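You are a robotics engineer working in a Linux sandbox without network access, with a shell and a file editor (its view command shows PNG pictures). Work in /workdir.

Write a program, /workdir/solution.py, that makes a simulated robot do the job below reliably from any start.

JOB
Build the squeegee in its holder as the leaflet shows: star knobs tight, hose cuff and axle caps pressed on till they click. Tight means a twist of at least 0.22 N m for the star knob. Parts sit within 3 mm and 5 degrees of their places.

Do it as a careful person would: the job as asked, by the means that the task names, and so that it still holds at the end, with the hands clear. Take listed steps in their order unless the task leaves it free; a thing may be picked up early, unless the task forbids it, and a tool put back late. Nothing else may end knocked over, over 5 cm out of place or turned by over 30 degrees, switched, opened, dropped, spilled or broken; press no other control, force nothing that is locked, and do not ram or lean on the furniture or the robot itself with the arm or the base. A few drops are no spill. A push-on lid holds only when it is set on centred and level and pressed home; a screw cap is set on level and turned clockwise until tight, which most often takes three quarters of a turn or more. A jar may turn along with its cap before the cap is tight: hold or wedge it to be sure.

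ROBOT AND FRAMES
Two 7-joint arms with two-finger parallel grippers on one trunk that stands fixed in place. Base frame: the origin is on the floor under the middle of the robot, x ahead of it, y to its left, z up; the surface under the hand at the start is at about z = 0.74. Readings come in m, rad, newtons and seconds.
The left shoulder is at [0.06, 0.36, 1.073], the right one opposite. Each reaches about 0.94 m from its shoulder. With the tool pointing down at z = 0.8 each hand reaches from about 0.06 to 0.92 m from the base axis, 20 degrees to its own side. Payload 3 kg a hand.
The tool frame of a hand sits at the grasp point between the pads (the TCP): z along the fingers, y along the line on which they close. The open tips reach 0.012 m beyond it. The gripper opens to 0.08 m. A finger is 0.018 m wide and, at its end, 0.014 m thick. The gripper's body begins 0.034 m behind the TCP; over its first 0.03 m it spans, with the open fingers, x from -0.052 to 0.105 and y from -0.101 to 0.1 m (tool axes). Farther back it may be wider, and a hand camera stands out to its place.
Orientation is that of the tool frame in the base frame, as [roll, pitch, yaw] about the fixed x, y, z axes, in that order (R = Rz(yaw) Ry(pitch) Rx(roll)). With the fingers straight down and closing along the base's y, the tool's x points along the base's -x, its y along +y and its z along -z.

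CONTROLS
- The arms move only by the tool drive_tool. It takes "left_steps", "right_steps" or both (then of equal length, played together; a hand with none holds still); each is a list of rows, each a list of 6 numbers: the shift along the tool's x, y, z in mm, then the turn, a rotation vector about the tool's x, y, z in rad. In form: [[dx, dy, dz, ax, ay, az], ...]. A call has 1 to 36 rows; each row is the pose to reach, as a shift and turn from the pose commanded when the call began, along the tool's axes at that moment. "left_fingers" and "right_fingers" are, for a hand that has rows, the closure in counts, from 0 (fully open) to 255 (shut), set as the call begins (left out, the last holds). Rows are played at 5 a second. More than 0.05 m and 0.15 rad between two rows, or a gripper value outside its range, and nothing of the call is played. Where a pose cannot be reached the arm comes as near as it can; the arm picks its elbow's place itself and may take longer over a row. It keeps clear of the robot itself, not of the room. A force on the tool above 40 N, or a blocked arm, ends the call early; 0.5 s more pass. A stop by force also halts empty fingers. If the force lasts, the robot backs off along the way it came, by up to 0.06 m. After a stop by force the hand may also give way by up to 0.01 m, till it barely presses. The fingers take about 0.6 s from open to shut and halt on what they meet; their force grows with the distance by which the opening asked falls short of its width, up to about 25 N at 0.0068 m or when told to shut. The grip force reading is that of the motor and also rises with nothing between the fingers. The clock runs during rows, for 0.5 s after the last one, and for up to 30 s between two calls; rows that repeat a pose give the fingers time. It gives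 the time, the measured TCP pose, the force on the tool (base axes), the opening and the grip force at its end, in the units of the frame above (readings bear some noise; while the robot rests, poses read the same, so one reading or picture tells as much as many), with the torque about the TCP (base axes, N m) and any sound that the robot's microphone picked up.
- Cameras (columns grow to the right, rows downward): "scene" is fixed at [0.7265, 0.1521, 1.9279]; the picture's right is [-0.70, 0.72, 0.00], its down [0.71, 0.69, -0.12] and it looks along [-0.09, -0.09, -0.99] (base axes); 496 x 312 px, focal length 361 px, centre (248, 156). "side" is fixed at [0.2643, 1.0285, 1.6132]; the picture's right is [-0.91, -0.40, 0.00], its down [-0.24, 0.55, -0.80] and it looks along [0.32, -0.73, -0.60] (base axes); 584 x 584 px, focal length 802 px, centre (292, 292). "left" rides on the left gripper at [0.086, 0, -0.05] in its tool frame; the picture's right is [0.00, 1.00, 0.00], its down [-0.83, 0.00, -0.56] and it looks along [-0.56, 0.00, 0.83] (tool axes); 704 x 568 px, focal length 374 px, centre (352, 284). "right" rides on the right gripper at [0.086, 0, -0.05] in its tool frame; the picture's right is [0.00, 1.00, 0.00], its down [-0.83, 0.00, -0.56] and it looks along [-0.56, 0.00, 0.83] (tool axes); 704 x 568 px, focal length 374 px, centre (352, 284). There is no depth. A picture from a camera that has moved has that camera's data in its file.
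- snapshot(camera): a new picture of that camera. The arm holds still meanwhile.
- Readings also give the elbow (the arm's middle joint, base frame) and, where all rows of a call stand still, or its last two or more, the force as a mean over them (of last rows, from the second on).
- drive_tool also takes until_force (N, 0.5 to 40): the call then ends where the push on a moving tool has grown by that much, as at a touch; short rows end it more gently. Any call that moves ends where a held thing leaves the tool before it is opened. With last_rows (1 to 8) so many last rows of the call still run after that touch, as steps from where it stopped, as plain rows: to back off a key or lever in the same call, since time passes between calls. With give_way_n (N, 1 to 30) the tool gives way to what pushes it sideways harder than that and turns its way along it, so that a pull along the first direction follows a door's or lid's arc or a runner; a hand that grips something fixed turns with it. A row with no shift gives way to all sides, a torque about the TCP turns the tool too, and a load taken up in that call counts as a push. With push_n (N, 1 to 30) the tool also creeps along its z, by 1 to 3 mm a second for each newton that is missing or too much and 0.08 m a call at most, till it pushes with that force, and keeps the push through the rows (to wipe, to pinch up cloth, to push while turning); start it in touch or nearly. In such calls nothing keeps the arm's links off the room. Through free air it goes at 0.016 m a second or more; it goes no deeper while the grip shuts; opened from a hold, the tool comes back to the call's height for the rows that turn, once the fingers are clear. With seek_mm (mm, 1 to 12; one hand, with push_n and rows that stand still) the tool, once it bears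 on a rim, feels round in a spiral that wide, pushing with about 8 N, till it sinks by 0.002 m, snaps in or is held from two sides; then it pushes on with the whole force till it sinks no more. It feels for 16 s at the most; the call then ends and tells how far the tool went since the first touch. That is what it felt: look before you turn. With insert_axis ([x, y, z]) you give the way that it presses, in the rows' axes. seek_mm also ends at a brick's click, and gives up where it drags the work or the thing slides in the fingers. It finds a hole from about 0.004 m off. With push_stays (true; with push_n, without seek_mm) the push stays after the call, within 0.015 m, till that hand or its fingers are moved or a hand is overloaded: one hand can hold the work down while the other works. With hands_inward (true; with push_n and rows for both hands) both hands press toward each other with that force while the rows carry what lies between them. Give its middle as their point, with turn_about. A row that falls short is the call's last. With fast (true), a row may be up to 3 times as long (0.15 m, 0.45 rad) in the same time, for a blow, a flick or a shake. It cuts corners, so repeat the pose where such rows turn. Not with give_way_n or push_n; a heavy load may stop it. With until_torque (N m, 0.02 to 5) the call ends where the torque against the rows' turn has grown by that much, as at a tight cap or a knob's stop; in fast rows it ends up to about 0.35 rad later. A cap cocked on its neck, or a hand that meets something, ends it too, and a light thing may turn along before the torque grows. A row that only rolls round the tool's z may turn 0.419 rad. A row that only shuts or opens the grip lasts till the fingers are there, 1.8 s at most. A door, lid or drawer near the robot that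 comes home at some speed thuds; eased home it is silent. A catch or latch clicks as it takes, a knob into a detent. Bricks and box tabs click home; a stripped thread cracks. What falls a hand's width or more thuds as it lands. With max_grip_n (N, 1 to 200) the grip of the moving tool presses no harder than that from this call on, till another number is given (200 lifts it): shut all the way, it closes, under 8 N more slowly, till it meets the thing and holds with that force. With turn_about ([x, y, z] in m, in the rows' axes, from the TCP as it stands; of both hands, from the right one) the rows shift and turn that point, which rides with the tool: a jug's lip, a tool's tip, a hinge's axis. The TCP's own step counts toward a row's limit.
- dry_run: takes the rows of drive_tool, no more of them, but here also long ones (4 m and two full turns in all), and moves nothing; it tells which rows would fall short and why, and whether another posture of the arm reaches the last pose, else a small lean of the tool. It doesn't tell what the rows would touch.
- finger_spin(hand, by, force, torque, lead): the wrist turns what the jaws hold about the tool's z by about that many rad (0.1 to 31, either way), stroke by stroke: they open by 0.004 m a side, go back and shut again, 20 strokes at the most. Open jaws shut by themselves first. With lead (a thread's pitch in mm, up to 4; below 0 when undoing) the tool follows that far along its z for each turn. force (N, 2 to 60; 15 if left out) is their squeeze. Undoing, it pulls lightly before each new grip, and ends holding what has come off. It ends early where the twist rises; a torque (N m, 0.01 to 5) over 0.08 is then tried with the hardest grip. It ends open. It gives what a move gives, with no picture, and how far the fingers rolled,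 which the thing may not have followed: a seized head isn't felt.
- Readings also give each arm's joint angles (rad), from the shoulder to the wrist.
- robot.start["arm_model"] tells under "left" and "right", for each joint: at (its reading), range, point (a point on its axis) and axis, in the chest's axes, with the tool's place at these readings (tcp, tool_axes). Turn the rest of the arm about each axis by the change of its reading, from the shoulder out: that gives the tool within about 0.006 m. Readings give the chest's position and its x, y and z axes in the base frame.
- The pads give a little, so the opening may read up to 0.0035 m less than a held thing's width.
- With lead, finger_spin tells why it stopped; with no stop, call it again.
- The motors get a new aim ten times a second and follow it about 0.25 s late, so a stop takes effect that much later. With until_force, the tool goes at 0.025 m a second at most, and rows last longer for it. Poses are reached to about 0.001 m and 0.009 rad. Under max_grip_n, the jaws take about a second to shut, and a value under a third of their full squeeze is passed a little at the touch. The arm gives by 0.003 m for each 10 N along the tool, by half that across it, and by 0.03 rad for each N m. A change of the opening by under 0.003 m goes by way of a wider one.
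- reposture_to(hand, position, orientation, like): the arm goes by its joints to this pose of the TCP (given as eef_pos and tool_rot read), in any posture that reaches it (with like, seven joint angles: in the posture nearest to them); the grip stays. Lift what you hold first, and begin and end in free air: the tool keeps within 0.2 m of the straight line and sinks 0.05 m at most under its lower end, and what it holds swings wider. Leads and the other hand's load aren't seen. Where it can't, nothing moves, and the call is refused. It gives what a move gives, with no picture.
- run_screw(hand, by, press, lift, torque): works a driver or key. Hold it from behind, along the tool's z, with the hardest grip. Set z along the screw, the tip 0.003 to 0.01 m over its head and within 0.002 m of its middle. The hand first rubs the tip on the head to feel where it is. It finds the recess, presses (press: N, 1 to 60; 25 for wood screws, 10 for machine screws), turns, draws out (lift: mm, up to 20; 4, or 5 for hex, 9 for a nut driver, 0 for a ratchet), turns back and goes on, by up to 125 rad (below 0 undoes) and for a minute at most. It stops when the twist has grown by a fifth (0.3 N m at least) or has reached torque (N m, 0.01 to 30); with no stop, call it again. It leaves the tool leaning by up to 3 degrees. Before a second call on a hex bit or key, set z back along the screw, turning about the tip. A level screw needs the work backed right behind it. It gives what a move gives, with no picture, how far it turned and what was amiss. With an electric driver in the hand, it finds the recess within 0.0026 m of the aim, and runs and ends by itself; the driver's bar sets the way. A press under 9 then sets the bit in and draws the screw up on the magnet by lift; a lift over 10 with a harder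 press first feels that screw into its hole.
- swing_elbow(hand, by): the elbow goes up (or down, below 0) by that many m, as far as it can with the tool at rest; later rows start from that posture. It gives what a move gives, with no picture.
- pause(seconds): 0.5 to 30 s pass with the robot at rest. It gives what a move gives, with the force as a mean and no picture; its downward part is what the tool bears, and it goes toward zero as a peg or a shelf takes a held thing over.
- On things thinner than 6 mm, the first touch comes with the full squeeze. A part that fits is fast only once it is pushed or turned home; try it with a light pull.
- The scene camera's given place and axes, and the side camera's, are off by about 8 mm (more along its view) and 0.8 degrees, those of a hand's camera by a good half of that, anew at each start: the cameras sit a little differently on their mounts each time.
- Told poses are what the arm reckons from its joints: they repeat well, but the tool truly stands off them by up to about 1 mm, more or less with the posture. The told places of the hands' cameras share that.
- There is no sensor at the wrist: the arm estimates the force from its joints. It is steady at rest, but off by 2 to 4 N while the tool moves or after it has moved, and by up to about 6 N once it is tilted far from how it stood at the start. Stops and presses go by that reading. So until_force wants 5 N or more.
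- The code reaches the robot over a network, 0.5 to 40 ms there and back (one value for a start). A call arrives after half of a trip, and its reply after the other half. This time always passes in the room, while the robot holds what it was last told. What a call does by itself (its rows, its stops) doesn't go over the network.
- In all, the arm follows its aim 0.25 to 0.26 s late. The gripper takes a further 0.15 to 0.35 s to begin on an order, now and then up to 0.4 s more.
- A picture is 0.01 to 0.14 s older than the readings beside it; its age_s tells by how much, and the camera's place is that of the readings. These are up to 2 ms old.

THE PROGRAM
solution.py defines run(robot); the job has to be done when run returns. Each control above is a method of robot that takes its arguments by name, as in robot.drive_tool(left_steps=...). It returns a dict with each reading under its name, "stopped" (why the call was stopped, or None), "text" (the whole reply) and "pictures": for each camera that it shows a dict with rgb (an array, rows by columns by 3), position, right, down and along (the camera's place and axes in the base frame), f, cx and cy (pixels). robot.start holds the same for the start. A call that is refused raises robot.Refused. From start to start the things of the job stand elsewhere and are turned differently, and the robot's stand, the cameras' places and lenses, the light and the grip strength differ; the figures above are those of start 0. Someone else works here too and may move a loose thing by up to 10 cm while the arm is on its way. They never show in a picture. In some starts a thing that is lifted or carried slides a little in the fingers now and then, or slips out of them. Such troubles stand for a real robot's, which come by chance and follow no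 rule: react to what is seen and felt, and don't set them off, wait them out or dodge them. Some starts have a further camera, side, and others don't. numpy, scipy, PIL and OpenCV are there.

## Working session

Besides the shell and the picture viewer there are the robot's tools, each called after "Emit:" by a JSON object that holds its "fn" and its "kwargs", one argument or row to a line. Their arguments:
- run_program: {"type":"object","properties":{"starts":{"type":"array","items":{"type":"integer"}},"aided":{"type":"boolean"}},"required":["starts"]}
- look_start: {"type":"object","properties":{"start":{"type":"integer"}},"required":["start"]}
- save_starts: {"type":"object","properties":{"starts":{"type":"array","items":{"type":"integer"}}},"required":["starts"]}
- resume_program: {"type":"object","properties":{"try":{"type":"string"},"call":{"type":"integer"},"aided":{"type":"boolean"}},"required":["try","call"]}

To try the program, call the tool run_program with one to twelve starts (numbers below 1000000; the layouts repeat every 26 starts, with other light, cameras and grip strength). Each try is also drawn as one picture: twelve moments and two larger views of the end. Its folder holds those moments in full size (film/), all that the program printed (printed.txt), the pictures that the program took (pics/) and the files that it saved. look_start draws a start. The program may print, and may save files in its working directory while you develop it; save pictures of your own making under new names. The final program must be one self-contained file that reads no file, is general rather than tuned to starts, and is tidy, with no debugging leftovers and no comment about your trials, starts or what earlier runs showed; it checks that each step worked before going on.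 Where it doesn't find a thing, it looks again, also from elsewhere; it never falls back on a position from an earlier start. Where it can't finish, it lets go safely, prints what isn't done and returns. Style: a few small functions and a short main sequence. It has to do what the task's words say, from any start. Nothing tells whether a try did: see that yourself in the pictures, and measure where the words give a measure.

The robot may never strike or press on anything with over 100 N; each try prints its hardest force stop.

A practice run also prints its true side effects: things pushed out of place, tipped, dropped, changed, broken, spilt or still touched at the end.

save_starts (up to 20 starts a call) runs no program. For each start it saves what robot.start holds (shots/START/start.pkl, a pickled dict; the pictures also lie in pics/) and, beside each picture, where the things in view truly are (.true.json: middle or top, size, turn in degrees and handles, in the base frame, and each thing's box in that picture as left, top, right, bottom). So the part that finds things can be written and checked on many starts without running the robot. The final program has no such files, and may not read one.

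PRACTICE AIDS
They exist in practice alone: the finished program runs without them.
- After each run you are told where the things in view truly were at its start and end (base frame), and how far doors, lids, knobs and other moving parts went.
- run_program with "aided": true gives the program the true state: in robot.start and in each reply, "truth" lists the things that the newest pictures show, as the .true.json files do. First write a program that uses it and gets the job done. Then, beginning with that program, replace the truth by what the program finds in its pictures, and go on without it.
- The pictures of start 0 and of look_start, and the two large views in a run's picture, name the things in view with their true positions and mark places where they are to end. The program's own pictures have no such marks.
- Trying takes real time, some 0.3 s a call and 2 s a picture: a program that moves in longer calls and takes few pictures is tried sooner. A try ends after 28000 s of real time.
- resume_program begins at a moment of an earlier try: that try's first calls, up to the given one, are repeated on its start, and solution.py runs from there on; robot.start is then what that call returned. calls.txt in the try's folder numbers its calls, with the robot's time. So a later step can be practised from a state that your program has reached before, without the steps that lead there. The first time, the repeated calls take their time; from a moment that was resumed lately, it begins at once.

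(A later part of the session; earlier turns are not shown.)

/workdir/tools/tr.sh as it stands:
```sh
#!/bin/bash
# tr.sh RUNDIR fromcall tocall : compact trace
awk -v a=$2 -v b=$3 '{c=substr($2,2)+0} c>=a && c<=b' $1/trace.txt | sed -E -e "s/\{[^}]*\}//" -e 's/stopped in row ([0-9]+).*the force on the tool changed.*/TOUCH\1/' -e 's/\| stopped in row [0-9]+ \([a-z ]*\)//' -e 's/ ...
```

```bash
cd /workdir && for a in "129 72 100" "109 24 45" "114 24 50"; do set -- $a; echo == $1; W=210 tools/tr.sh runs/030_start$1 $2 $3 | grep -v 'fit body'; done
```

```text
== 129
c73 v19 l move_body>go 15   p [0.7097 0.0367 0.8553] miss [1.2 -2.3 8.8 -8.5 -2.8 -3.2] F [0.5 -1.4 -10.2] w 0.027 33.4 
c74 v20 PRINT Setback: the body has slid in the fingers.
c75 v20 l put_back>feel 4   p [0.7104 0.0369 0.865] miss [0.7 0.2 -0.3 -0.2 -3.8 1.4] F [2.4 -1.0 -10.8] w 0.027 33.0 
c76 v20 l put_back>feel 10   p [0.7099 0.0369 0.8999] miss [0.2 0.2 -0.1 -2.1 -1.8 0.7] F [1.4 -0.8 -8.7] w 0.027 33.2 
c77 v20 l travel>go 7   p [0.7116 0.0361 0.841] miss [3.1 -2.9 30.2 -12.4 -34.5 -3.7] F [-0.3 -2.8 -1.7] w 0.0273 34.4 
c78 v20 l put_back>feel 18   p [0.7109 0.0373 0.8417] miss [-0.7 1.2 50.4 -2.5 -6.4 -2.6] F [1.2 -0.7 -4.8] w 0.0273 34.8  TOUCH3
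c79 v20 l put_back>feel 17   p [0.7117 0.0364 0.8427] miss [0.1 0.3 51.4 4.9 -1.3 -0.7] F [0.4 -1.6 -5.5] w 0.0273 33.8  TOUCH2
c80 v20 l let_go>grip 1 w>0.0353  p [0.7112 0.0356 0.8441] miss [-0.5 -0.8 1.4 -0.1 -1.9 -1.3] F [-3.0 -1.7 -0.5] w 0.0357 1.3 
c81 v20 l let_go>go 4   p [0.7129 0.0359 0.8918] miss [1.2 -0.5 -0.9 -0.2 11.3 -1.1] F [2.0 -1.7 2.4] w 0.0351 0.0 
c82 v20 l travel>go 22 w>0.0800  p [0.6733 0.1355 0.9356] miss [-0.2 -0.9 -0.3 -1.7 2.5 -1.9] F [-0.6 -2.6 0.0] w 0.0795 0.0 
c83 v20 l travel>go 19   p [0.6424 0.2121 0.9402] miss [-1.0 -0.8 -0.2 -3.3 -0.0 1.6] F [1.2 -0.6 0.6] w 0.0795 0.0 
c85 v21 l travel>go 10 w>0.0800  p [0.742 0.0018 0.9719] miss [0.4 0.8 -0.5 5.2 2.0 4.2] F [0.6 -1.8 2.2] w 0.0795 0.0 
c86 v22 PRINT Setback: the body was not seen clearly.
c87 v22 l travel>go 5 w>0.0800  p [0.7417 0.0007 0.9726] miss [0.1 -0.3 0.2 -3.3 2.0 -3.4] F [-0.8 -2.2 1.1] w 0.0795 0.1 
c88 v23 PRINT Setback: the body was not seen clearly.
c89 v23 l travel>go 5 w>0.0800  p [0.7416 0.0007 0.9726] miss [0.0 -0.3 0.2 -3.3 2.0 -3.4] F [-1.1 -2.2 1.2] w 0.0795 0.0 
c90 v24 PRINT Setback: the body was not seen clearly.
c91 v24 l travel>go 5 w>0.0800  p [0.7417 0.0007 0.9726] miss [0.1 -0.3 0.2 -3.3 2.0 -3.4] F [-1.1 -2.2 1.2] w 0.0795 0.1 
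c92 v25 PRINT Setback: the body was not seen clearly.
c93 v25 l travel>go 5 w>0.0800  p [0.7416 0.0007 0.9726] miss [0.0 -0.3 0.2 -3.3 2.0 -3.4] F [-0.9 -1.9 1.4] w 0.0795 0.0 
c94 v26 PRINT Setback: the body was not seen clearly.
c95 v26 l travel>go 5 w>0.0800  p [0.7417 0.0007 0.9726] miss [0.1 -0.3 0.2 -3.3 2.0 -3.4] F [-0.8 -2.0 1.2] w 0.0795 0.1 
c96 v27 PRINT Setback: the body was not seen clearly.
c97 v27 l travel>go 5 w>0.0800  p [0.7416 0.0007 0.9726] miss [0.0 -0.3 0.2 -3.3 2.0 -3.4] F [-1.1 -2.5 1.1] w 0.0795 0.0 
c98 v28 PRINT Setback: the body was not seen clearly.
c98 v28 STEP 0 seat_body
c98 v28 MARK before 0 seat_body 98
c99 v28 l travel>go 5 w>0.0800  p [0.7417 0.0007 0.9726] miss [0.1 -0.3 0.2 -3.3 2.0 -3.4] F [-0.9 -2.7 0.8] w 0.0795 0.0 
c100 v29 PRINT Setback: the body was not seen clearly.
== 109
c24 v8 l learn_body>go 17   p [0.7873 0.2755 0.8951] miss [-0.5 -0.1 0.2 2.0 -0.4 3.2] F [-0.9 0.3 -0.6] w 0.0799 0.1 
c26 v9 l learn_body>go 18   p [0.7874 0.2757 0.8801] miss [-0.5 0.0 0.2 3.2 -0.0 -0.4] F [0.1 2.6 0.0] w 0.0799 0.1 
c28 v10 l travel>go 8 w>0.0800  p [0.761 0.2812 1.0204] miss [-0.6 0.0 -0.0 -0.5 2.0 1.8] F [-1.5 1.5 -0.6] w 0.0799 0.0 
c30 v11 l travel>go 11 w>0.0800  p [0.7417 0.5911 1.0206] miss [-0.7 0.2 0.2 -3.6 1.4 -0.2] F [-1.2 0.8 1.3] w 0.0799 0.0 
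c32 v12 l travel>go 8 w>0.0800  p [0.6111 0.4782 0.9905] miss [-0.8 -0.2 0.1 1.4 2.1 1.4] F [-1.6 0.1 -0.1] w 0.0799 0.0 
c34 v13 l travel>go 12 w>0.0800  p [0.6166 0.1514 1.0004] miss [-0.2 0.2 0.3 1.5 -2.0 -1.4] F [-1.5 0.7 -1.1] w 0.0799 0.0 
c35 v14 LOOSE 20 [('cap' 879 -185 0.78) ('wheel' 692 -214 0.98) ('bush' 690 -299 0.91) ('washer' 575 -339 0.85) ('cuff' 777 -406 0.85) ('knob' 677 -366 0.74) ('washer' 590 -269 0.74) ('washer' 846 580 0.85) ('b
c35 v14 STEP 0 clear_body
c35 v14 MARK before 0 clear_body 35
c36 v14 l travel>go 7 w>0.0800  p [0.7421 0.1517 0.9718] miss [-0.5 0.5 -0.3 1.5 -2.0 -1.4] F [-0.5 1.3 -0.2] w 0.0799 0.2 
c37 v15 SIGHT [0.0 0.0 0.0 0.0 0.0 0.0]
c37 v15 STEP 0 seat_body
c37 v15 MARK before 0 seat_body 37
c38 v15 l travel>go 5 w>0.0800  p [0.7421 0.1517 0.9718] miss [-0.5 0.5 -0.3 1.5 -2.0 -1.4] F [-1.3 1.8 0.1] w 0.0799 0.1 
c39 v16 SIGHT [0.0 0.0 0.0 0.0 0.0 0.0]
c39 v16 STEP 0 plain rubber strip
c39 v16 MARK before 0 plain rubber strip 39
c40 v16 l travel>go 7 w>0.0800  p [0.6169 0.1513 0.9998] miss [0.1 0.1 -0.3 1.5 -2.0 -3.4] F [-0.5 1.6 0.5] w 0.0799 0.1 
c42 v17 l travel>go 19 w>0.0800  p [0.5835 0.244 0.8581] miss [-0.2 0.1 -0.5 -2.2 -1.3 -3.4] F [0.5 0.4 -0.3] w 0.0799 0.1 
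c44 v18 l pick_arc>go 5 w>0.0220  p [0.585 0.2442 0.8166] miss [-0.5 0.4 -0.6 -0.5 -3.6 0.2] F [-0.9 0.2 0.6] w 0.0216 0.1 
c45 v18 l pick_arc>feel 8   p [0.5858 0.2436 0.7924] miss [0.3 -0.2 0.2 -0.5 -3.6 0.2] F [0.6 0.6 0.1] w 0.0216 0.1 
== 114
c24 v8 l learn_body>go 17   p [0.7858 0.1702 0.8943] miss [1.2 -0.3 -0.6 5.0 0.4 2.2] F [-0.7 -1.5 2.0] w 0.08 0.1 
c26 v9 l learn_body>go 18   p [0.7845 0.1704 0.8806] miss [-0.1 -0.2 0.7 1.4 -2.0 -6.3] F [-2.3 -2.6 1.8] w 0.08 0.0 
c28 v10 l travel>go 8 w>0.0800  p [0.7608 0.1804 1.021] miss [-0.3 0.7 0.6 -4.2 0.0 -6.8] F [-1.5 0.2 4.1] w 0.08 0.1 
c30 v11 l travel>go 12 w>0.0800  p [0.7415 0.4985 1.0201] miss [0.2 1.1 -0.3 -3.2 -3.1 -7.1] F [-3.5 0.8 4.3] w 0.08 0.0 
c32 v12 l travel>go 8 w>0.0800  p [0.6119 0.3788 0.9908] miss [0.4 -1.0 0.4 0.5 2.0 9.2] F [-4.1 0.2 3.7] w 0.08 0.0 
c34 v13 l travel>go 12 w>0.0800  p [0.6148 0.0494 0.9992] miss [-1.4 -0.4 -0.4 3.3 2.0 -3.6] F [-1.7 0.3 2.3] w 0.08 0.0 
c35 v14 LOOSE 20 [('washer' 843 -273 0.82) ('cuff' 922 -190 0.8) ('cap' 608 -325 0.76) ('grid' 700 -364 0.75) ('wheel' 703 -199 0.73) ('washer' 610 -399 0.71) ('knob' 654 -454 0.63) ('cap' 944 413 0.72) ('knob'
c35 v14 STEP 0 clear_body
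c35 v14 MARK before 0 clear_body 35
c36 v14 l travel>go 7 w>0.0800  p [0.7418 0.0494 0.9717] miss [-0.2 -0.3 0.1 -1.5 -1.0 -2.6] F [-3.2 -0.6 2.9] w 0.08 0.0 
c37 v15 SIGHT [0.0 0.0 0.0 0.0 0.0 0.0]
c37 v15 PLAN axle cap out [0.9443 0.4129] 0.71 left lean 0.70 put 0.0 0 0
c37 v15 PLAN axle cap out [0.9443 0.4129] 0.71 left lean 0.70 put 0.0 0 0
c38 v15 l travel>go 16 w>0.0380  p [0.943 0.4118 0.8015] miss [0.6 -1.1 -0.5 -4.3 1.9 -5.4] F [-2.6 -0.6 4.0] w 0.038 0.1 
c39 v15 l trim>go 3 w>0.0380  p [0.9426 0.4136 0.8023] miss [0.2 0.7 0.3 -2.6 -7.0 2.9] F [-2.4 -1.5 4.0] w 0.038 0.1 
c40 v15 l approach>trim 2   p [0.9419 0.4126 0.802] miss [-0.3 0.4 0.4 3.2 -3.0 8.0] F [-2.2 0.8 2.2] w 0.038 0.0 
c41 v16 PLAN axle cap out [0.9432 0.4128] 0.71 left lean 0.70 put 0.0 0 0
c42 v16 l travel>go 11 w>0.0380  p [0.9413 0.413 0.7743] miss [-0.0 0.4 0.1 3.8 -2.6 3.5] F [-0.7 -0.6 3.3] w 0.038 0.0 
c43 v16 l trim>go 3 w>0.0380  p [0.9413 0.4131 0.7744] miss [-0.0 0.5 0.2 3.8 -2.6 3.5] F [-1.3 -0.9 3.3] w 0.038 0.0 
c44 v16 l approach>trim 2   p [0.9415 0.4122 0.7744] miss [0.2 0.1 0.5 7.7 -5.1 6.9] F [-3.1 -1.2 3.2] w 0.038 0.0 
c44 v16 GRASP axle cap cost 0.00 play 16 slide 0
c45 v16 l grasp>feel 6   p [0.9409 0.4129 0.757] miss [-0.4 0.3 0.0 3.8 -2.6 3.5] F [-3.1 -0.2 2.9] w 0.038 0.1 
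c46 v16 l take>grip 1 w>0.0000  p [0.9409 0.4129 0.757] miss [-0.4 0.3 0.0 3.8 -2.6 3.5] F [-3.0 -0.8 2.8] w 0.021 30.4 
c47 v16 l carry>go 20   p [0.6523 0.5583 0.7642] miss [-0.4 -0.4 -0.8 5.2 -0.5 4.0] F [-4.3 1.2 1.5] w 0.021 30.8 
c48 v16 l set_out>feel 5   p [0.652 0.5579 0.7568] miss [-0.7 -0.8 -0.7 6.5 0.3 5.3] F [-1.9 0.7 2.8] w 0.021 30.6 
c49 v16 l let_go>grip 1 w>0.0290  p [0.652 0.5579 0.7568] miss [-0.7 -0.8 -0.7 6.5 0.3 5.3] F [-2.0 0.4 2.6] w 0.029 0.1 
c50 v16 l let_go>go 4   p [0.6519 0.5579 0.8064] miss [-0.8 -0.8 -1.1 6.5 0.3 5.3] F [-2.4 0.9 4.0] w 0.029 0.1 
c50 v16 STEP 0 seat_body
c50 v16 MARK before 0 seat_body 50
```

```bash
cd /workdir && for a in "129 66 73" "109 45 49" "114 57 62" "110 118 122" "110 640 643" "110 690 693" "112 742 745"; do set -- $a; echo == $1; W=200 tools/tr.sh runs/030_start$1 $2 $3 | grep -v 'fit body'; done; cat tools/off.py | head -50
```

```text
== 129
c67 v18 l trim>go 3   p [0.8036 0.0045 0.8465] miss [-0.2 0.5 -0.2 -1.3 1.3 7.5] F [-0.1 -1.0 0.6] w 0.0438 0.1 
c68 v18 l move_body>trim 2   p [0.804 0.0038 0.8463] miss [0.1 0.4 -0.6 -3.7 2.5 5.9] F [-0.4 -1.1 0.6] w 0.0438 0.1 
c69 v18 l move_body>feel 9   p [0.8038 0.0034 0.8162] miss [0.0 -0.6 -0.5 -2.3 1.3 -1.5] F [0.8 -0.9 2.3] w 0.0438 0.0 
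c70 v18 l take>grip 1 w>0.0000  p [0.8049 0.0038 0.8169] miss [1.1 -0.2 0.2 -2.4 -3.5 -1.5] F [6.9 -3.6 1.6] w 0.0309 33.3 
c71 v18 l move_body>go 6   p [0.8033 0.006 0.8331] miss [-1.6 2.2 -10.9 7.1 11.2 3.3] F [2.3 0.1 -15.0] w 0.0306 32.4 
c73 v19 l move_body>go 15   p [0.7097 0.0367 0.8553] miss [1.2 -2.3 8.8 -8.5 -2.8 -3.2] F [0.5 -1.4 -10.2] w 0.027 33.4 
== 109
c45 v18 l pick_arc>feel 8   p [0.5858 0.2436 0.7924] miss [0.3 -0.2 0.2 -0.5 -3.6 0.2] F [0.6 0.6 0.1] w 0.0216 0.1 
c46 v18 l take>grip 1 w>0.0000  p [0.5857 0.2437 0.7924] miss [0.2 -0.1 0.2 -0.5 -3.6 0.2] F [0.3 0.5 0.4] w 0.0089 20.8 
c47 v18 l travel>go 16   p [0.6961 0.2458 0.8693] miss [-95.8 -4.8 -0.1 15.9 0.4 10.0] F [1.8 1.0 0.4] w 0.0 16.0 heard: thud thud : the held thing left the tool; the commanded pose is now the measure
c47 v18 PRINT Setback: the left hand was stopped: stopped in row 11 (left hand): the held thing left the tool; the commanded pose is now the measured one.
c48 v18 l let_go>grip 1 w>0.0080  p [0.6953 0.2476 0.8689] miss [-0.8 1.8 -0.4 -0.0 -0.0 2.0] F [-0.7 1.5 0.2] w 0.0081 0.0 heard: thud
c49 v18 l let_go>go 4   p [0.6958 0.2474 0.9195] miss [-0.3 1.6 0.2 0.0 -0.0 2.0] F [-0.7 0.2 0.8] w 0.0081 0.0 
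== 114
c57 v19 l pick_arc>go 5 w>0.0220  p [0.5987 0.1463 0.8166] miss [1.2 0.1 -0.1 -2.4 -0.9 -0.5] F [-0.9 2.9 3.6] w 0.0323 0.0 
c58 v19 l pick_arc>feel 8   p [0.597 0.1461 0.7919] miss [-0.5 -0.1 0.2 -2.4 -0.9 -0.5] F [-1.2 1.0 1.5] w 0.0216 0.1 
c59 v19 l take>grip 1 w>0.0000  p [0.5968 0.1461 0.7919] miss [-0.7 -0.1 0.2 0.1 0.4 -2.5] F [-0.3 2.4 2.3] w 0.009 29.0 
c60 v19 l travel>go 15   p [0.7252 0.148 0.8691] miss [-65.4 -1.0 0.2 8.6 -0.7 -52.4] F [-0.4 1.5 2.9] w 0.0 31.4 stopped in row 11 (left hand): the held thing left the tool; the commanded pose is now
c60 v19 PRINT Setback: the left hand was stopped: stopped in row 11 (left hand): the held thing left the tool; the commanded pose is now the measured one.
c61 v19 l let_go>grip 1 w>0.0080  p [0.7245 0.1481 0.8693] miss [-0.7 0.1 0.2 0.4 2.0 -0.0] F [-0.1 0.0 3.7] w 0.008 0.0 
c62 v19 l let_go>go 4   p [0.7243 0.1484 0.9199] miss [-0.9 0.4 0.8 -0.0 0.0 2.0] F [-2.4 1.2 1.4] w 0.008 0.1 
== 110
c118 v33 l approach>trim 2   p [0.6894 0.2854 0.7654] miss [0.7 -0.1 0.4 4.6 -3.7 5.6] F [0.2 1.2 0.1] w 0.0396 0.0 
c118 v33 GRASP thick washer cost 0.00 play 16 slide 0
c119 v33 l grasp>feel 4   p [0.6902 0.2847 0.7557] miss [0.8 -0.5 0.3 3.3 -1.5 3.0] F [1.6 0.6 -0.8] w 0.0396 0.0 
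c120 v33 l take>grip 1 w>0.0000  p [0.6902 0.2846 0.7557] miss [0.8 -0.6 0.3 3.3 -1.5 3.0] F [1.9 0.8 -0.6] w 0.0228 29.4 
c121 v33 l carry>go 24   p [0.7603 0.0104 0.8592] miss [-47.0 -0.0 -6.8 6.2 -0.1 2.5] F [2.8 -2.6 0.1] w 0.0 23.2 stopped in row 20 (left hand): the held thing left the tool; the commanded pose is now
c121 v33 PRINT Setback: the left hand was stopped: stopped in row 20 (left hand): the held thing left the tool; the commanded pose is now the measured one.
c122 v33 l let_go>grip 1 w>0.0080  p [0.7598 0.0103 0.8597] miss [-0.5 -0.1 0.5 -1.0 -1.7 -0.0] F [3.0 -1.0 -1.4] w 0.0079 0.1 
== 110
c640 v96 r grasp>feel 8   p [0.6817 -0.4672 0.7817] miss [-0.5 1.2 0.7 4.0 3.5 -2.9] F [-1.8 -1.5 1.0] w 0.0547 0.0 
c641 v96 r take>grip 1 w>0.0000  p [0.6817 -0.4672 0.7815] miss [-0.5 1.2 0.5 4.0 3.5 -2.9] F [-2.1 -1.4 0.9] w 0.0384 30.0 
c642 v96 r carry>go 31   p [0.7069 -0.1445 0.8149] miss [-80.5 -84.6 -85.8 1.1 10.5 -152.1] F [-1.5 0.3 0.5] w 0.0 23.4 stopped in row 19 (right hand): the held thing left the tool; the commanded pose
c642 v96 PRINT Setback: the right hand was stopped: stopped in row 19 (right hand): the held thing left the tool; the commanded pose is now the measured one.
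c643 v96 r let_go>grip 1 w>0.0080  p [0.7077 -0.1471 0.815] miss [0.8 -2.6 0.1 -1.9 -0.7 -2.2] F [-0.8 -1.0 0.3] w 0.0079 0.1 
== 110
c690 v103 r grasp>feel 7   p [0.5975 -0.241 0.7577] miss [0.1 0.5 0.0 -1.5 -0.4 2.9] F [-1.2 -1.0 0.8] w 0.0314 0.0 
c691 v103 r take>grip 1 w>0.0000  p [0.5975 -0.241 0.7575] miss [0.1 0.5 -0.2 -1.5 -0.4 4.9] F [-1.2 -0.3 0.8] w 0.0151 30.1 
c692 v103 r carry>go 18   p [0.709 -0.2509 0.8167] miss [-131.3 4.0 -52.0 4.9 2.2 201.9] F [-1.2 -0.3 -0.1] w 0.0 24.2 stopped in row 10 (right hand): the held thing left the tool; the commanded pose 
c692 v103 PRINT Setback: the right hand was stopped: stopped in row 10 (right hand): the held thing left the tool; the commanded pose is now the measured one.
c693 v103 r let_go>grip 1 w>0.0080  p [0.7084 -0.2511 0.8168] miss [-0.6 -0.2 0.1 0.9 -0.3 -3.9] F [0.4 -0.5 -1.3] w 0.0079 0.1 
== 112
c742 v108 r grasp>feel 6   p [0.9098 -0.3541 0.76] miss [-0.5 -0.0 0.5 1.7 1.8 5.5] F [-0.7 -0.5 1.5] w 0.0316 0.1 
c743 v108 r take>grip 1 w>0.0000  p [0.9098 -0.3541 0.76] miss [-0.5 -0.0 0.5 1.7 1.8 -3.5] F [-0.8 -0.8 2.3] w 0.0152 31.2 
c744 v108 r carry>go 24   p [0.8187 -0.2986 0.8519] miss [-0.6 0.4 0.2 2.5 -1.6 -5.2] F [-0.3 -2.1 1.2] w 0.0 24.9 stopped in row 24 (right hand): the held thing left the tool; the commanded pose is n
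c744 v108 PRINT Setback: the right hand was stopped: stopped in row 24 (right hand): the held thing left the tool; the commanded pose is now the measured one.
c745 v108 r let_go>grip 1 w>0.0080  p [0.8187 -0.2986 0.8519] miss [0.0 0.0 0.0 0.0 0.0 2.0] F [-0.6 -2.0 1.1] w 0.0081 0.0 
"""offline access to the program's code and to the views of a run"""
import glob,pickle,sys,os,json
from PIL import Image
exec(''.join(open(f).read() for f in sorted(glob.glob('/workdir/src/*.py'))))
np.set_printoptions(precision=4,suppress=True,linewidth=200)
Kind.__repr__=lambda s:s.name
KINDS={k.name:k for k in (PLAIN,NOTCHED,COVER)+ROUND}
def mm(p): return np.round(untwist(p)*1000,1).tolist()
class Fake: pass
def rundir(r):
    r=str(r)
    return r if os.path.isdir(r) and '/' in r else sorted(glob.glob(f'/workdir/runs/{int(r):03d}_*'))[0]
def load(r):
    d=rundir(r); log=pickle.load(open(d+'/log.pkl','rb'))
    files=[f for f in sorted(glob.glob(d+'/pics/*.png'),key=lambda f:int(os.path.basename(f).split('_')[0])) if not os.path.basename(f).startswith('000') and f.endswith(('left.png','right.png'))]
    files=files[len(files)-len(log):]
    for e,f in zip(log,files): e['file']=f
    return log
def view_of(e,mount=None):
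    h=Fake(); h.mount=e['mount'] if mount is None else mount; h.pose=e['tcp']; h.width=e['width']; h.gain=e['gain']
    return View(dict(e,rgb=np.array(Image.open(e['file']).convert('RGB'))),h)
def draw(v,fits,zoom=1.0,crop=None):
    im=np.clip(v.rgb,0,255).astype(np.uint8)
    M=np.array([[zoom,0,0],[0,zoom,0]],float); size=(int(704*zoom),int(568*zoom))
    if crop is not None: M[:,2]=crop[2]/2-zoom*np.array(crop[:2]); size=(crop[2],crop[2])
    im=cv2.warpAffine(im,M,size,flags=cv2.INTER_CUBIC) if zoom>=1 or crop is not None else cv2.resize(im,size,interpolation=cv2.INTER_AREA)
    for name,pose in fits:
        k=KINDS.get(name); p,n=outline(v,k,pose) if k else slot_edges(v,pose); uv=v.project(apply(pose,p)); uv=uv[v.shows(uv)]
        for q in np.round(uv@M[:,:2].T+M[:,2]).astype(int):
            if 0<=q[0]<size[0]-1 and 0<=q[1]<size[1]-1: im[q[1]:q[1]+1+(zoom>=.7),q[0]:q[0]+1+(zoom>=.7)]=(255,0,255) if k else (0,255,0)
    return im
def tile(ims,cols,f='/tmp/a.png'):
    ims=list(ims)
    while len(ims)%cols: ims.append(ims[0]*0)
    Image.fromarray(np.vstack([np.hstack(ims[i:i+cols]) for i in range(0,len(ims),cols)])).save(f)
if __name__=='__main__':
    log=load(sys.argv[1]); cols=int(sys.argv[2]); zoom=float(sys.argv[3]); idx=[]
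    for a in sys.argv[4:]: idx+=list(range(*map(int,a.split(':')))) if ':' in a else [int(a)]
    ims=[]
    for i in idx or range(len(log)):
        if i>=len(log): break
        e=log[i]; v=view_of(e); last={}
        for n,_,p,s in e['fits']: last[n]=p
        crop=None
        if zoom>1.5:
            ps=[(n,p) for n,p in last.items() if n!='body']
            crop=(*(v.project(apply(ps[-1][1],[0,0,KINDS[ps[-1][0]].height/2])) if ps else (352,400)),int(os.environ.get('SZ',360)))
        im=draw(v,last.items(),zoom,crop); cv2.putText(im,f"{i} {e['tag']}",(4,16),0,0.5,(255,0,255),2); ims.append(im)
    tile(ims,cols)
```

View /workdir/runs/030_start129/film.png

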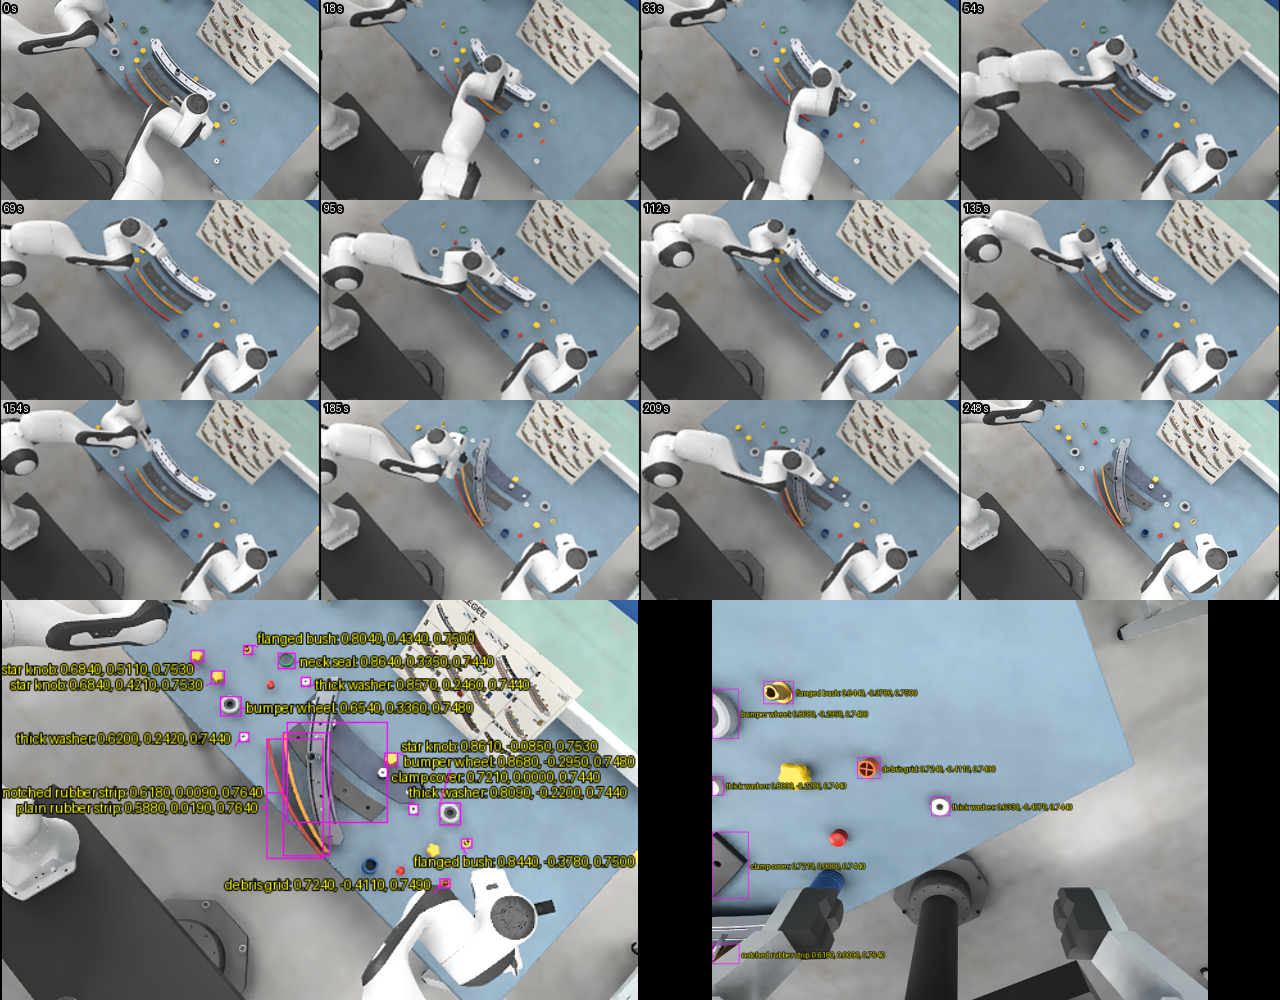

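```bash
cd /workdir && for f in runs/030_start1{33,12,15,18,29} runs/029_start{81,107} runs/028_start{85,94,81}; do echo == $f; grep -E 'move_body>go|l take>grip.*w 0.03[01]|r take>grip.*w 0.03[01]' $f/trace.txt | head -5 | sed -E -e "s/\{[^}]*\}//" -e 's/, / /g' -e 's/^\[[0-9]+ (c[0-9]+ v-?[0-9]+) [0-9]+\]/\1/' | cut -c1-170; done
```

```text
== runs/030_start133
c93 v31 l take>grip 1 w>0.0000  p [0.8048 0.0988 0.8158] miss [-0.1 0.4 0.4 -5.2 0.8 -4.6] F [-0.8 -0.4 1.2] T [0.06 -0.03 0.08] w 0.0307 34.1 
c94 v31 l move_body>go 6   p [0.8039 0.0993 0.8445] miss [-0.9 0.5 0.1 -4.0 -1.0 -1.0] F [0.1 0.0 -10.4] T [0.0 0.21 -0.13] w 0.0309 34.3 
c96 v32 l move_body>go 14   p [0.7249 0.1387 0.844] miss [0.5 -0.5 -0.6 -2.0 3.7 0.2] F [0.9 -1.0 -9.5] T [0.11 0.2 -0.04] w 0.0309 34.2 
c129 v37 l take>grip 1 w>0.0000  p [0.7242 0.1392 0.7874] miss [-0.1 0.2 -0.2 1.5 -1.5 -1.7] F [-0.8 -1.1 1.4] T [0.2 0.06 0.02] w 0.0307 34.4 
c130 v37 l move_body>go 10   p [0.7241 0.1398 0.8432] miss [-0.1 0.6 -0.6 -0.8 5.2 -1.0] F [0.0 -0.6 -11.0] T [0.07 0.13 -0.08] w 0.0307 34.3 
== runs/030_start112
c56 v17 r take>grip 1 w>0.0000  p [0.8047 -0.0514 0.8149] miss [1.0 0.2 0.7 -1.4 0.9 -1.4] F [2.8 0.8 0.9] T [-0.05 -0.06 0.1] w 0.0307 31.1 
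c57 v17 r move_body>go 6   p [0.805 -0.0509 0.8443] miss [0.3 0.5 -0.4 -1.0 6.0 0.6] F [-1.4 -0.9 -10.5] T [0.08 0.08 0.02] w 0.031 30.9 
c59 v18 r move_body>go 15   p [0.7085 -0.0883 0.8445] miss [0.3 0.6 0.4 1.3 4.6 -0.8] F [-0.2 -0.2 -9.8] T [0.08 0.18 -0.04] w 0.031 31.4 
c117 v25 r take>grip 1 w>0.0000  p [0.7082 -0.0892 0.7876] miss [-0.4 1.1 -0.3 7.0 -0.1 0.4] F [0.2 -1.1 1.6] T [0.14 -0.1 -0.08] w 0.0307 31.0 
c118 v25 r move_body>go 9   p [0.7077 -0.0891 0.8432] miss [-0.5 0.1 -0.5 3.9 2.2 0.2] F [-1.0 -1.4 -9.5] T [0.08 0.06 -0.11] w 0.0307 30.7 
== runs/030_start115
c43 v16 l take>grip 1 w>0.0000  p [0.8045 0.05 0.8137] miss [-0.0 -0.2 0.1 2.0 2.7 -2.3] F [-0.6 0.3 -0.9] T [-0.01 0.03 -0.05] w 0.0309 24.0 
c44 v16 l move_body>go 6   p [0.8037 0.0497 0.8402] miss [-0.8 -0.3 -3.9 2.0 3.0 1.7] F [-0.5 0.3 -12.3] T [0.14 0.03 -0.02] w 0.0309 24.2 
c46 v17 l move_body>go 15   p [0.7099 0.0115 0.8508] miss [0.7 0.4 3.2 1.8 1.8 -4.9] F [-0.6 -0.5 -11.9] T [0.11 0.04 -0.1] w 0.0308 24.0 
c86 v24 l take>grip 1 w>0.0000  p [0.7093 0.0116 0.7869] miss [-0.1 0.0 0.2 -2.2 1.4 0.0] F [-0.8 -0.1 -1.4] T [0.18 -0.07 0.11] w 0.0309 24.4 
c87 v24 l move_body>go 10   p [0.7095 0.0121 0.8436] miss [0.2 0.5 -0.6 -0.3 5.1 -0.5] F [-0.5 0.7 -12.3] T [0.1 0.14 0.0] w 0.0309 23.8 
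== runs/030_start118
c68 v18 l take>grip 1 w>0.0000  p [0.8048 0.0506 0.8146] miss [-0.4 0.0 1.0 -3.5 0.9 0.7] F [2.2 0.0 -2.6] T [0.01 -0.13 0.12] w 0.0307 34.3 
c69 v18 l move_body>go 6   p [0.8048 0.0508 0.846] miss [-0.0 0.2 1.0 2.0 4.0 -1.4] F [-1.2 -0.5 -12.4] T [0.12 0.05 0.03] w 0.031 33.6 
c71 v19 l move_body>go 14   p [0.7212 0.0882 0.8453] miss [0.2 -0.3 0.6 1.6 2.5 0.7] F [-1.4 1.0 -12.9] T [0.09 -0.05 0.18] w 0.031 34.4 
c105 v24 l take>grip 1 w>0.0000  p [0.7192 0.0867 0.7873] miss [-0.5 0.1 0.5 0.2 -4.5 -3.0] F [-1.5 0.5 -1.5] T [0.14 -0.41 0.35] w 0.0307 33.6 
c106 v24 l move_body>go 10   p [0.7183 0.0868 0.844] miss [-0.9 0.1 -0.5 0.9 -1.1 -0.9] F [-0.5 -1.3 -13.9] T [0.16 -0.02 0.08] w 0.0307 34.0 
== runs/030_start129
c70 v18 l take>grip 1 w>0.0000  p [0.8049 0.0038 0.8169] miss [1.1 -0.2 0.2 -2.4 -3.5 -1.5] F [6.9 -3.6 1.6] T [0.0 0.17 -0.17] w 0.0309 33.3 
c71 v18 l move_body>go 6   p [0.8033 0.006 0.8331] miss [-1.6 2.2 -10.9 7.1 11.2 3.3] F [2.3 0.1 -15.0] T [0.25 0.21 -0.06] w 0.0306 32.4 
c73 v19 l move_body>go 15   p [0.7097 0.0367 0.8553] miss [1.2 -2.3 8.8 -8.5 -2.8 -3.2] F [0.5 -1.4 -10.2] T [0.07 0.32 -0.02] w 0.027 33.4 
== runs/029_start81
c61 v19 l take>grip 1 w>0.0000  p [0.8045 0.0995 0.8151] miss [0.4 -0.2 0.2 -2.7 -2.6 -1.8] F [0.9 -0.3 0.7] T [0.0 0.14 0.04] w 0.0308 29.9 
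c62 v19 l move_body>go 6   p [0.8053 0.0995 0.8453] miss [0.8 0.0 1.1 -3.0 0.0 -0.0] F [-1.0 0.5 -10.5] T [-0.21 0.18 -0.01] w 0.0308 29.7 
c64 v20 l move_body>go 13   p [0.726 0.0599 0.8438] miss [-0.8 0.1 -1.4 1.2 1.1 0.5] F [-0.6 0.9 -11.1] T [0.02 0.15 0.19] w 0.0308 29.8 
c107 v26 l take>grip 1 w>0.0000  p [0.7273 0.0581 0.7881] miss [0.2 -0.1 0.1 -1.3 3.8 0.6] F [-3.0 1.7 2.7] T [0.01 -0.18 0.09] w 0.0308 29.7 
c108 v26 l move_body>go 10   p [0.7272 0.0585 0.8438] miss [-0.1 0.4 -0.3 -0.2 2.0 0.0] F [-1.3 1.8 -10.5] T [-0.25 0.14 0.07] w 0.0308 30.0 
== runs/029_start107
c89 v29 l take>grip 1 w>0.0000  p [0.805 0.0997 0.8144] miss [1.0 0.3 0.9 -5.7 1.8 -2.3] F [-1.1 -2.2 1.4] T [0.24 0.04 -0.05] w 0.0308 36.2 
c90 v29 l move_body>go 6   p [0.8058 0.0997 0.8452] miss [0.8 0.0 0.3 1.0 4.0 0.0] F [-1.6 -0.6 -11.7] T [0.02 0.07 -0.18] w 0.031 35.6 
c92 v30 l move_body>go 14   p [0.7274 0.1388 0.8461] miss [1.4 -0.1 0.9 -3.0 3.0 5.4] F [0.5 -1.3 -12.3] T [0.27 0.34 -0.16] w 0.031 35.5 
c125 v35 l take>grip 1 w>0.0000  p [0.7254 0.1387 0.7866] miss [-0.1 0.2 0.1 2.5 0.5 2.0] F [-4.8 -1.7 2.2] T [0.26 -0.4 0.05] w 0.0308 35.7 
c126 v35 l move_body>go 10   p [0.7259 0.1393 0.8441] miss [0.5 0.6 -0.0 2.1 3.1 0.0] F [-2.1 0.8 -11.6] T [-0.07 0.05 -0.01] w 0.0308 36.5 
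== runs/028_start85
c69 v18 l take>grip 1 w>0.0000  p [0.8052 0.0027 0.8139] miss [-0.2 0.2 0.9 -3.2 -1.4 -0.2] F [-1.4 0.2 -2.2] T [-0.05 0.11 -0.03] w 0.0309 31.3 
c70 v18 l move_body>go 6   p [0.8056 0.0029 0.8448] miss [0.4 0.2 0.2 2.0 4.8 2.0] F [-0.8 -2.9 -12.9] T [0.33 0.09 -0.07] w 0.0309 32.1 
c72 v19 l move_body>go 15   p [0.7102 0.04 0.8449] miss [0.9 -0.1 -0.2 -0.9 3.4 -1.5] F [-1.1 -1.1 -13.9] T [0.13 0.17 0.04] w 0.0309 31.8 
c118 v25 l take>grip 1 w>0.0000  p [0.7086 0.0372 0.7845] miss [-0.6 -0.2 -0.5 5.1 -0.8 1.7] F [-3.8 0.9 -1.9] T [-0.03 -0.02 -0.05] w 0.0309 31.8 
c119 v25 l move_body>go 10   p [0.7083 0.0363 0.843] miss [-0.3 -0.9 -0.3 0.1 1.1 -0.4] F [-1.2 -0.2 -13.0] T [-0.05 0.22 -0.1] w 0.0309 31.8 
== runs/028_start94
c72 v18 r take>grip 1 w>0.0000  p [0.8047 -0.0508 0.8145] miss [0.4 0.3 0.3 3.8 0.0 -0.4] F [1.0 1.0 3.3] T [-0.17 -0.11 0.15] w 0.0308 33.2 
c73 v18 r move_body>go 6   p [0.804 -0.0509 0.8447] miss [-0.7 -0.1 0.4 -1.0 1.0 0.1] F [-1.0 1.5 -10.1] T [-0.28 -0.2 -0.12] w 0.0308 33.3 
c75 v19 r move_body>go 15   p [0.708 -0.0906 0.8429] miss [-0.5 -0.5 -0.1 3.7 5.0 0.3] F [-0.5 1.8 -11.3] T [-0.21 0.02 0.03] w 0.0308 33.0 
c106 v24 r take>grip 1 w>0.0000  p [0.7081 -0.0923 0.7873] miss [-0.2 0.1 0.2 -2.5 3.8 -2.9] F [-0.8 2.0 -0.6] T [-0.23 -0.1 0.17] w 0.0308 33.0 
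c107 v24 r move_body>go 10   p [0.7075 -0.0921 0.8436] miss [-0.6 0.2 -0.6 -0.2 2.2 0.2] F [-0.2 -0.1 -10.8] T [-0.13 -0.03 -0.01] w 0.0308 32.9 
== runs/028_start81
c62 v19 l take>grip 1 w>0.0000  p [0.8043 0.0996 0.8145] miss [0.5 0.3 0.0 -0.7 2.4 2.8] F [3.3 -0.3 1.3] T [-0.06 -0.01 0.02] w 0.0308 43.1 
c63 v19 l move_body>go 6   p [0.8032 0.0992 0.8431] miss [-1.1 -0.4 -0.9 2.0 6.2 -1.0] F [0.0 0.9 -10.2] T [-0.02 0.22 -0.01] w 0.0308 42.5 
c65 v20 l move_body>go 13   p [0.7278 0.0607 0.8443] miss [0.2 0.7 0.5 -0.4 -6.3 -2.0] F [0.3 0.3 -10.9] T [-0.01 0.25 0.16] w 0.0308 43.6 
c109 v26 l take>grip 1 w>0.0000  p [0.7269 0.0588 0.7868] miss [-0.6 0.3 -0.4 0.1 0.9 2.4] F [-0.6 -1.4 0.3] T [0.02 -0.07 0.01] w 0.0308 43.2 stops so far: 1 the hardest
c110 v26 l move_body>go 10   p [0.7268 0.0592 0.8424] miss [-0.1 0.4 -1.2 -0.3 3.2 0.0] F [-0.1 1.1 -11.3] T [-0.13 0.18 0.14] w 0.0308 43.0 stops so far: 1 the hardest a
```

```bash
cd /workdir && grep -E 'LOOSE' runs/030_start133/trace.txt | grep -oE "\('cap'[^)]*\)"; grep -nE 'cap' runs/030_start133/trace.txt | grep -v PRINT | cut -c1-140 | head -30; W=170 tools/tr.sh runs/030_start133 78 104 | grep -vE 'trim|fit body'
```

```text
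('cap', 612, -358, 0.76)
42:[160 c67 v26 302] LOOSE 18 [('bush', 918, -151, 0.82), ('washer', 564, 206, 0.68), ('washer', 564, 22, 0.5), ('grid', 674, -272, 0.84), (
893:[1837 c839 v136 5093] STEP 18 axle cap
894:[1837 c839 v136 5093] MARK before 18 axle cap 839
921:[1917 c881 v152 5200] PLAN axle cap  [ 0.6117 -0.3584] inf
922:[1917 c881 v152 5200] PLAN axle cap out [ 0.6117 -0.3584] 0.1 right lean 0.10 put 0.0 0 0
923:[1917 c881 v152 5200] PLAN axle cap out [ 0.6117 -0.3584] 0.1 right lean 0.10 put 0.0 0 0
927:[1925 c885 v153 5209] PLAN axle cap out [ 0.6117 -0.3569] 0.1 right lean 0.10 put 0.0 0 0
931:[1930 c888 v153 5214] GRASP axle cap cost 0.00 play 16 slide 0
964:[2022 c936 v169 5340] PLAN axle cap  [ 0.6536 -0.0017] 0.1 left lean 0.10 put 0.0 0 0
969:[2033 c941 v170 5352] PLAN axle cap  [ 0.6543 -0.0001] 0.1 left lean 0.10 put 0.0 0 0
973:[2038 c944 v170 5357] GRASP axle cap cost 0.00 play 16 slide 0
977:[2047 c948 v171 5373] HELD axle cap 0.86 [-0.5, -0.5, -0.4, -0.2, -9.6, -0.8]
987:[2059 c956 v171 5422] STEP 19 axle cap
988:[2059 c956 v171 5422] MARK before 19 axle cap 956
c78 v30 l travel>go 10 w>0.0400  p [0.7266 0.3445 0.7646] miss [-0.8 0.3 -0.3 -0.5 2.0 -2.2] F [0.5 -1.5 0.8] w 0.04 0.0 
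c80 v30 GRASP thick washer cost 0.00 play 16 slide 0
c81 v30 l grasp>feel 4   p [0.7269 0.3447 0.7549] miss [-0.5 0.5 0.0 -0.5 2.0 -2.2] F [-0.3 -0.5 1.1] w 0.04 0.2 
c82 v30 l take>grip 1 w>0.0000  p [0.7269 0.3446 0.755] miss [-0.5 0.4 0.1 -0.5 2.0 -2.2] F [-0.6 0.0 0.7] w 0.0228 32.9 
c83 v30 l carry>go 15   p [0.6839 0.5501 0.763] miss [-0.3 0.4 0.2 -2.0 1.5 0.0] F [-0.7 -1.0 1.1] w 0.0228 33.9 
c84 v30 l set_out>feel 5   p [0.6838 0.5499 0.7556] miss [-0.4 0.2 0.3 -2.6 3.5 0.0] F [-0.4 -1.4 -0.2] w 0.0228 33.0 
c85 v30 l let_go>grip 1 w>0.0308  p [0.6839 0.5499 0.7557] miss [-0.3 0.2 0.4 -2.6 3.5 0.0] F [-0.7 -1.4 0.2] w 0.0307 0.0 
c86 v30 l let_go>go 4   p [0.6844 0.5499 0.8054] miss [0.2 0.2 0.1 -2.0 1.5 0.0] F [0.4 -0.3 0.1] w 0.0307 0.1 
c87 v30 l travel>go 23 w>0.0440  p [0.7571 0.2774 0.9297] miss [-0.0 0.4 -0.3 4.5 3.8 -0.2] F [-0.9 0.1 1.1] w 0.0438 0.1 
c88 v30 l travel>go 17   p [0.8037 0.1003 0.8536] miss [-0.8 0.5 -0.8 2.0 -1.6 -4.6] F [-1.7 -1.3 -0.4] w 0.0438 0.1 
c92 v31 l move_body>feel 9   p [0.8042 0.0987 0.8156] miss [-0.7 0.3 0.2 -6.2 -0.2 3.4] F [-1.3 -1.3 1.0] w 0.0438 0.1 
c93 v31 l take>grip 1 w>0.0000  p [0.8048 0.0988 0.8158] miss [-0.1 0.4 0.4 -5.2 0.8 -4.6] F [-0.8 -0.4 1.2] w 0.0307 34.1 
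c94 v31 l move_body>go 6   p [0.8039 0.0993 0.8445] miss [-0.9 0.5 0.1 -4.0 -1.0 -1.0] F [0.1 0.0 -10.4] w 0.0309 34.3 
c96 v32 l move_body>go 14   p [0.7249 0.1387 0.844] miss [0.5 -0.5 -0.6 -2.0 3.7 0.2] F [0.9 -1.0 -9.5] w 0.0309 34.2 
c100 v33 l lower>feel 26   p [0.7246 0.1399 0.7907] miss [0.8 -0.2 1.8 1.5 -0.8 2.6] F [-0.2 -0.5 -7.7] w 0.0309 33.6 TOUCH26
c101 v33 l lower>feel 2   p [0.7243 0.1399 0.7907] miss [0.5 -0.2 1.8 4.5 -0.9 1.6] F [2.3 -0.6 -3.8] w 0.0309 33.6 
c102 v33 l let_go>grip 1 w>0.0389  p [0.7238 0.1397 0.7907] miss [-0.0 -0.4 1.8 2.5 -0.9 1.6] F [-0.2 -1.2 -0.1] w 0.0389 0.1 
c103 v33 l let_go>go 4   p [0.7235 0.1402 0.8388] miss [-0.3 0.1 -0.1 4.5 0.1 2.7] F [-0.1 -0.6 -1.1] w 0.0389 0.0 
c104 v33 l travel>go 25 w>0.0800  p [0.688 0.1394 0.9394] miss [0.2 -0.5 0.0 3.1 -1.6 -5.3] F [-0.2 -0.3 0.5] w 0.08 0.0 
```

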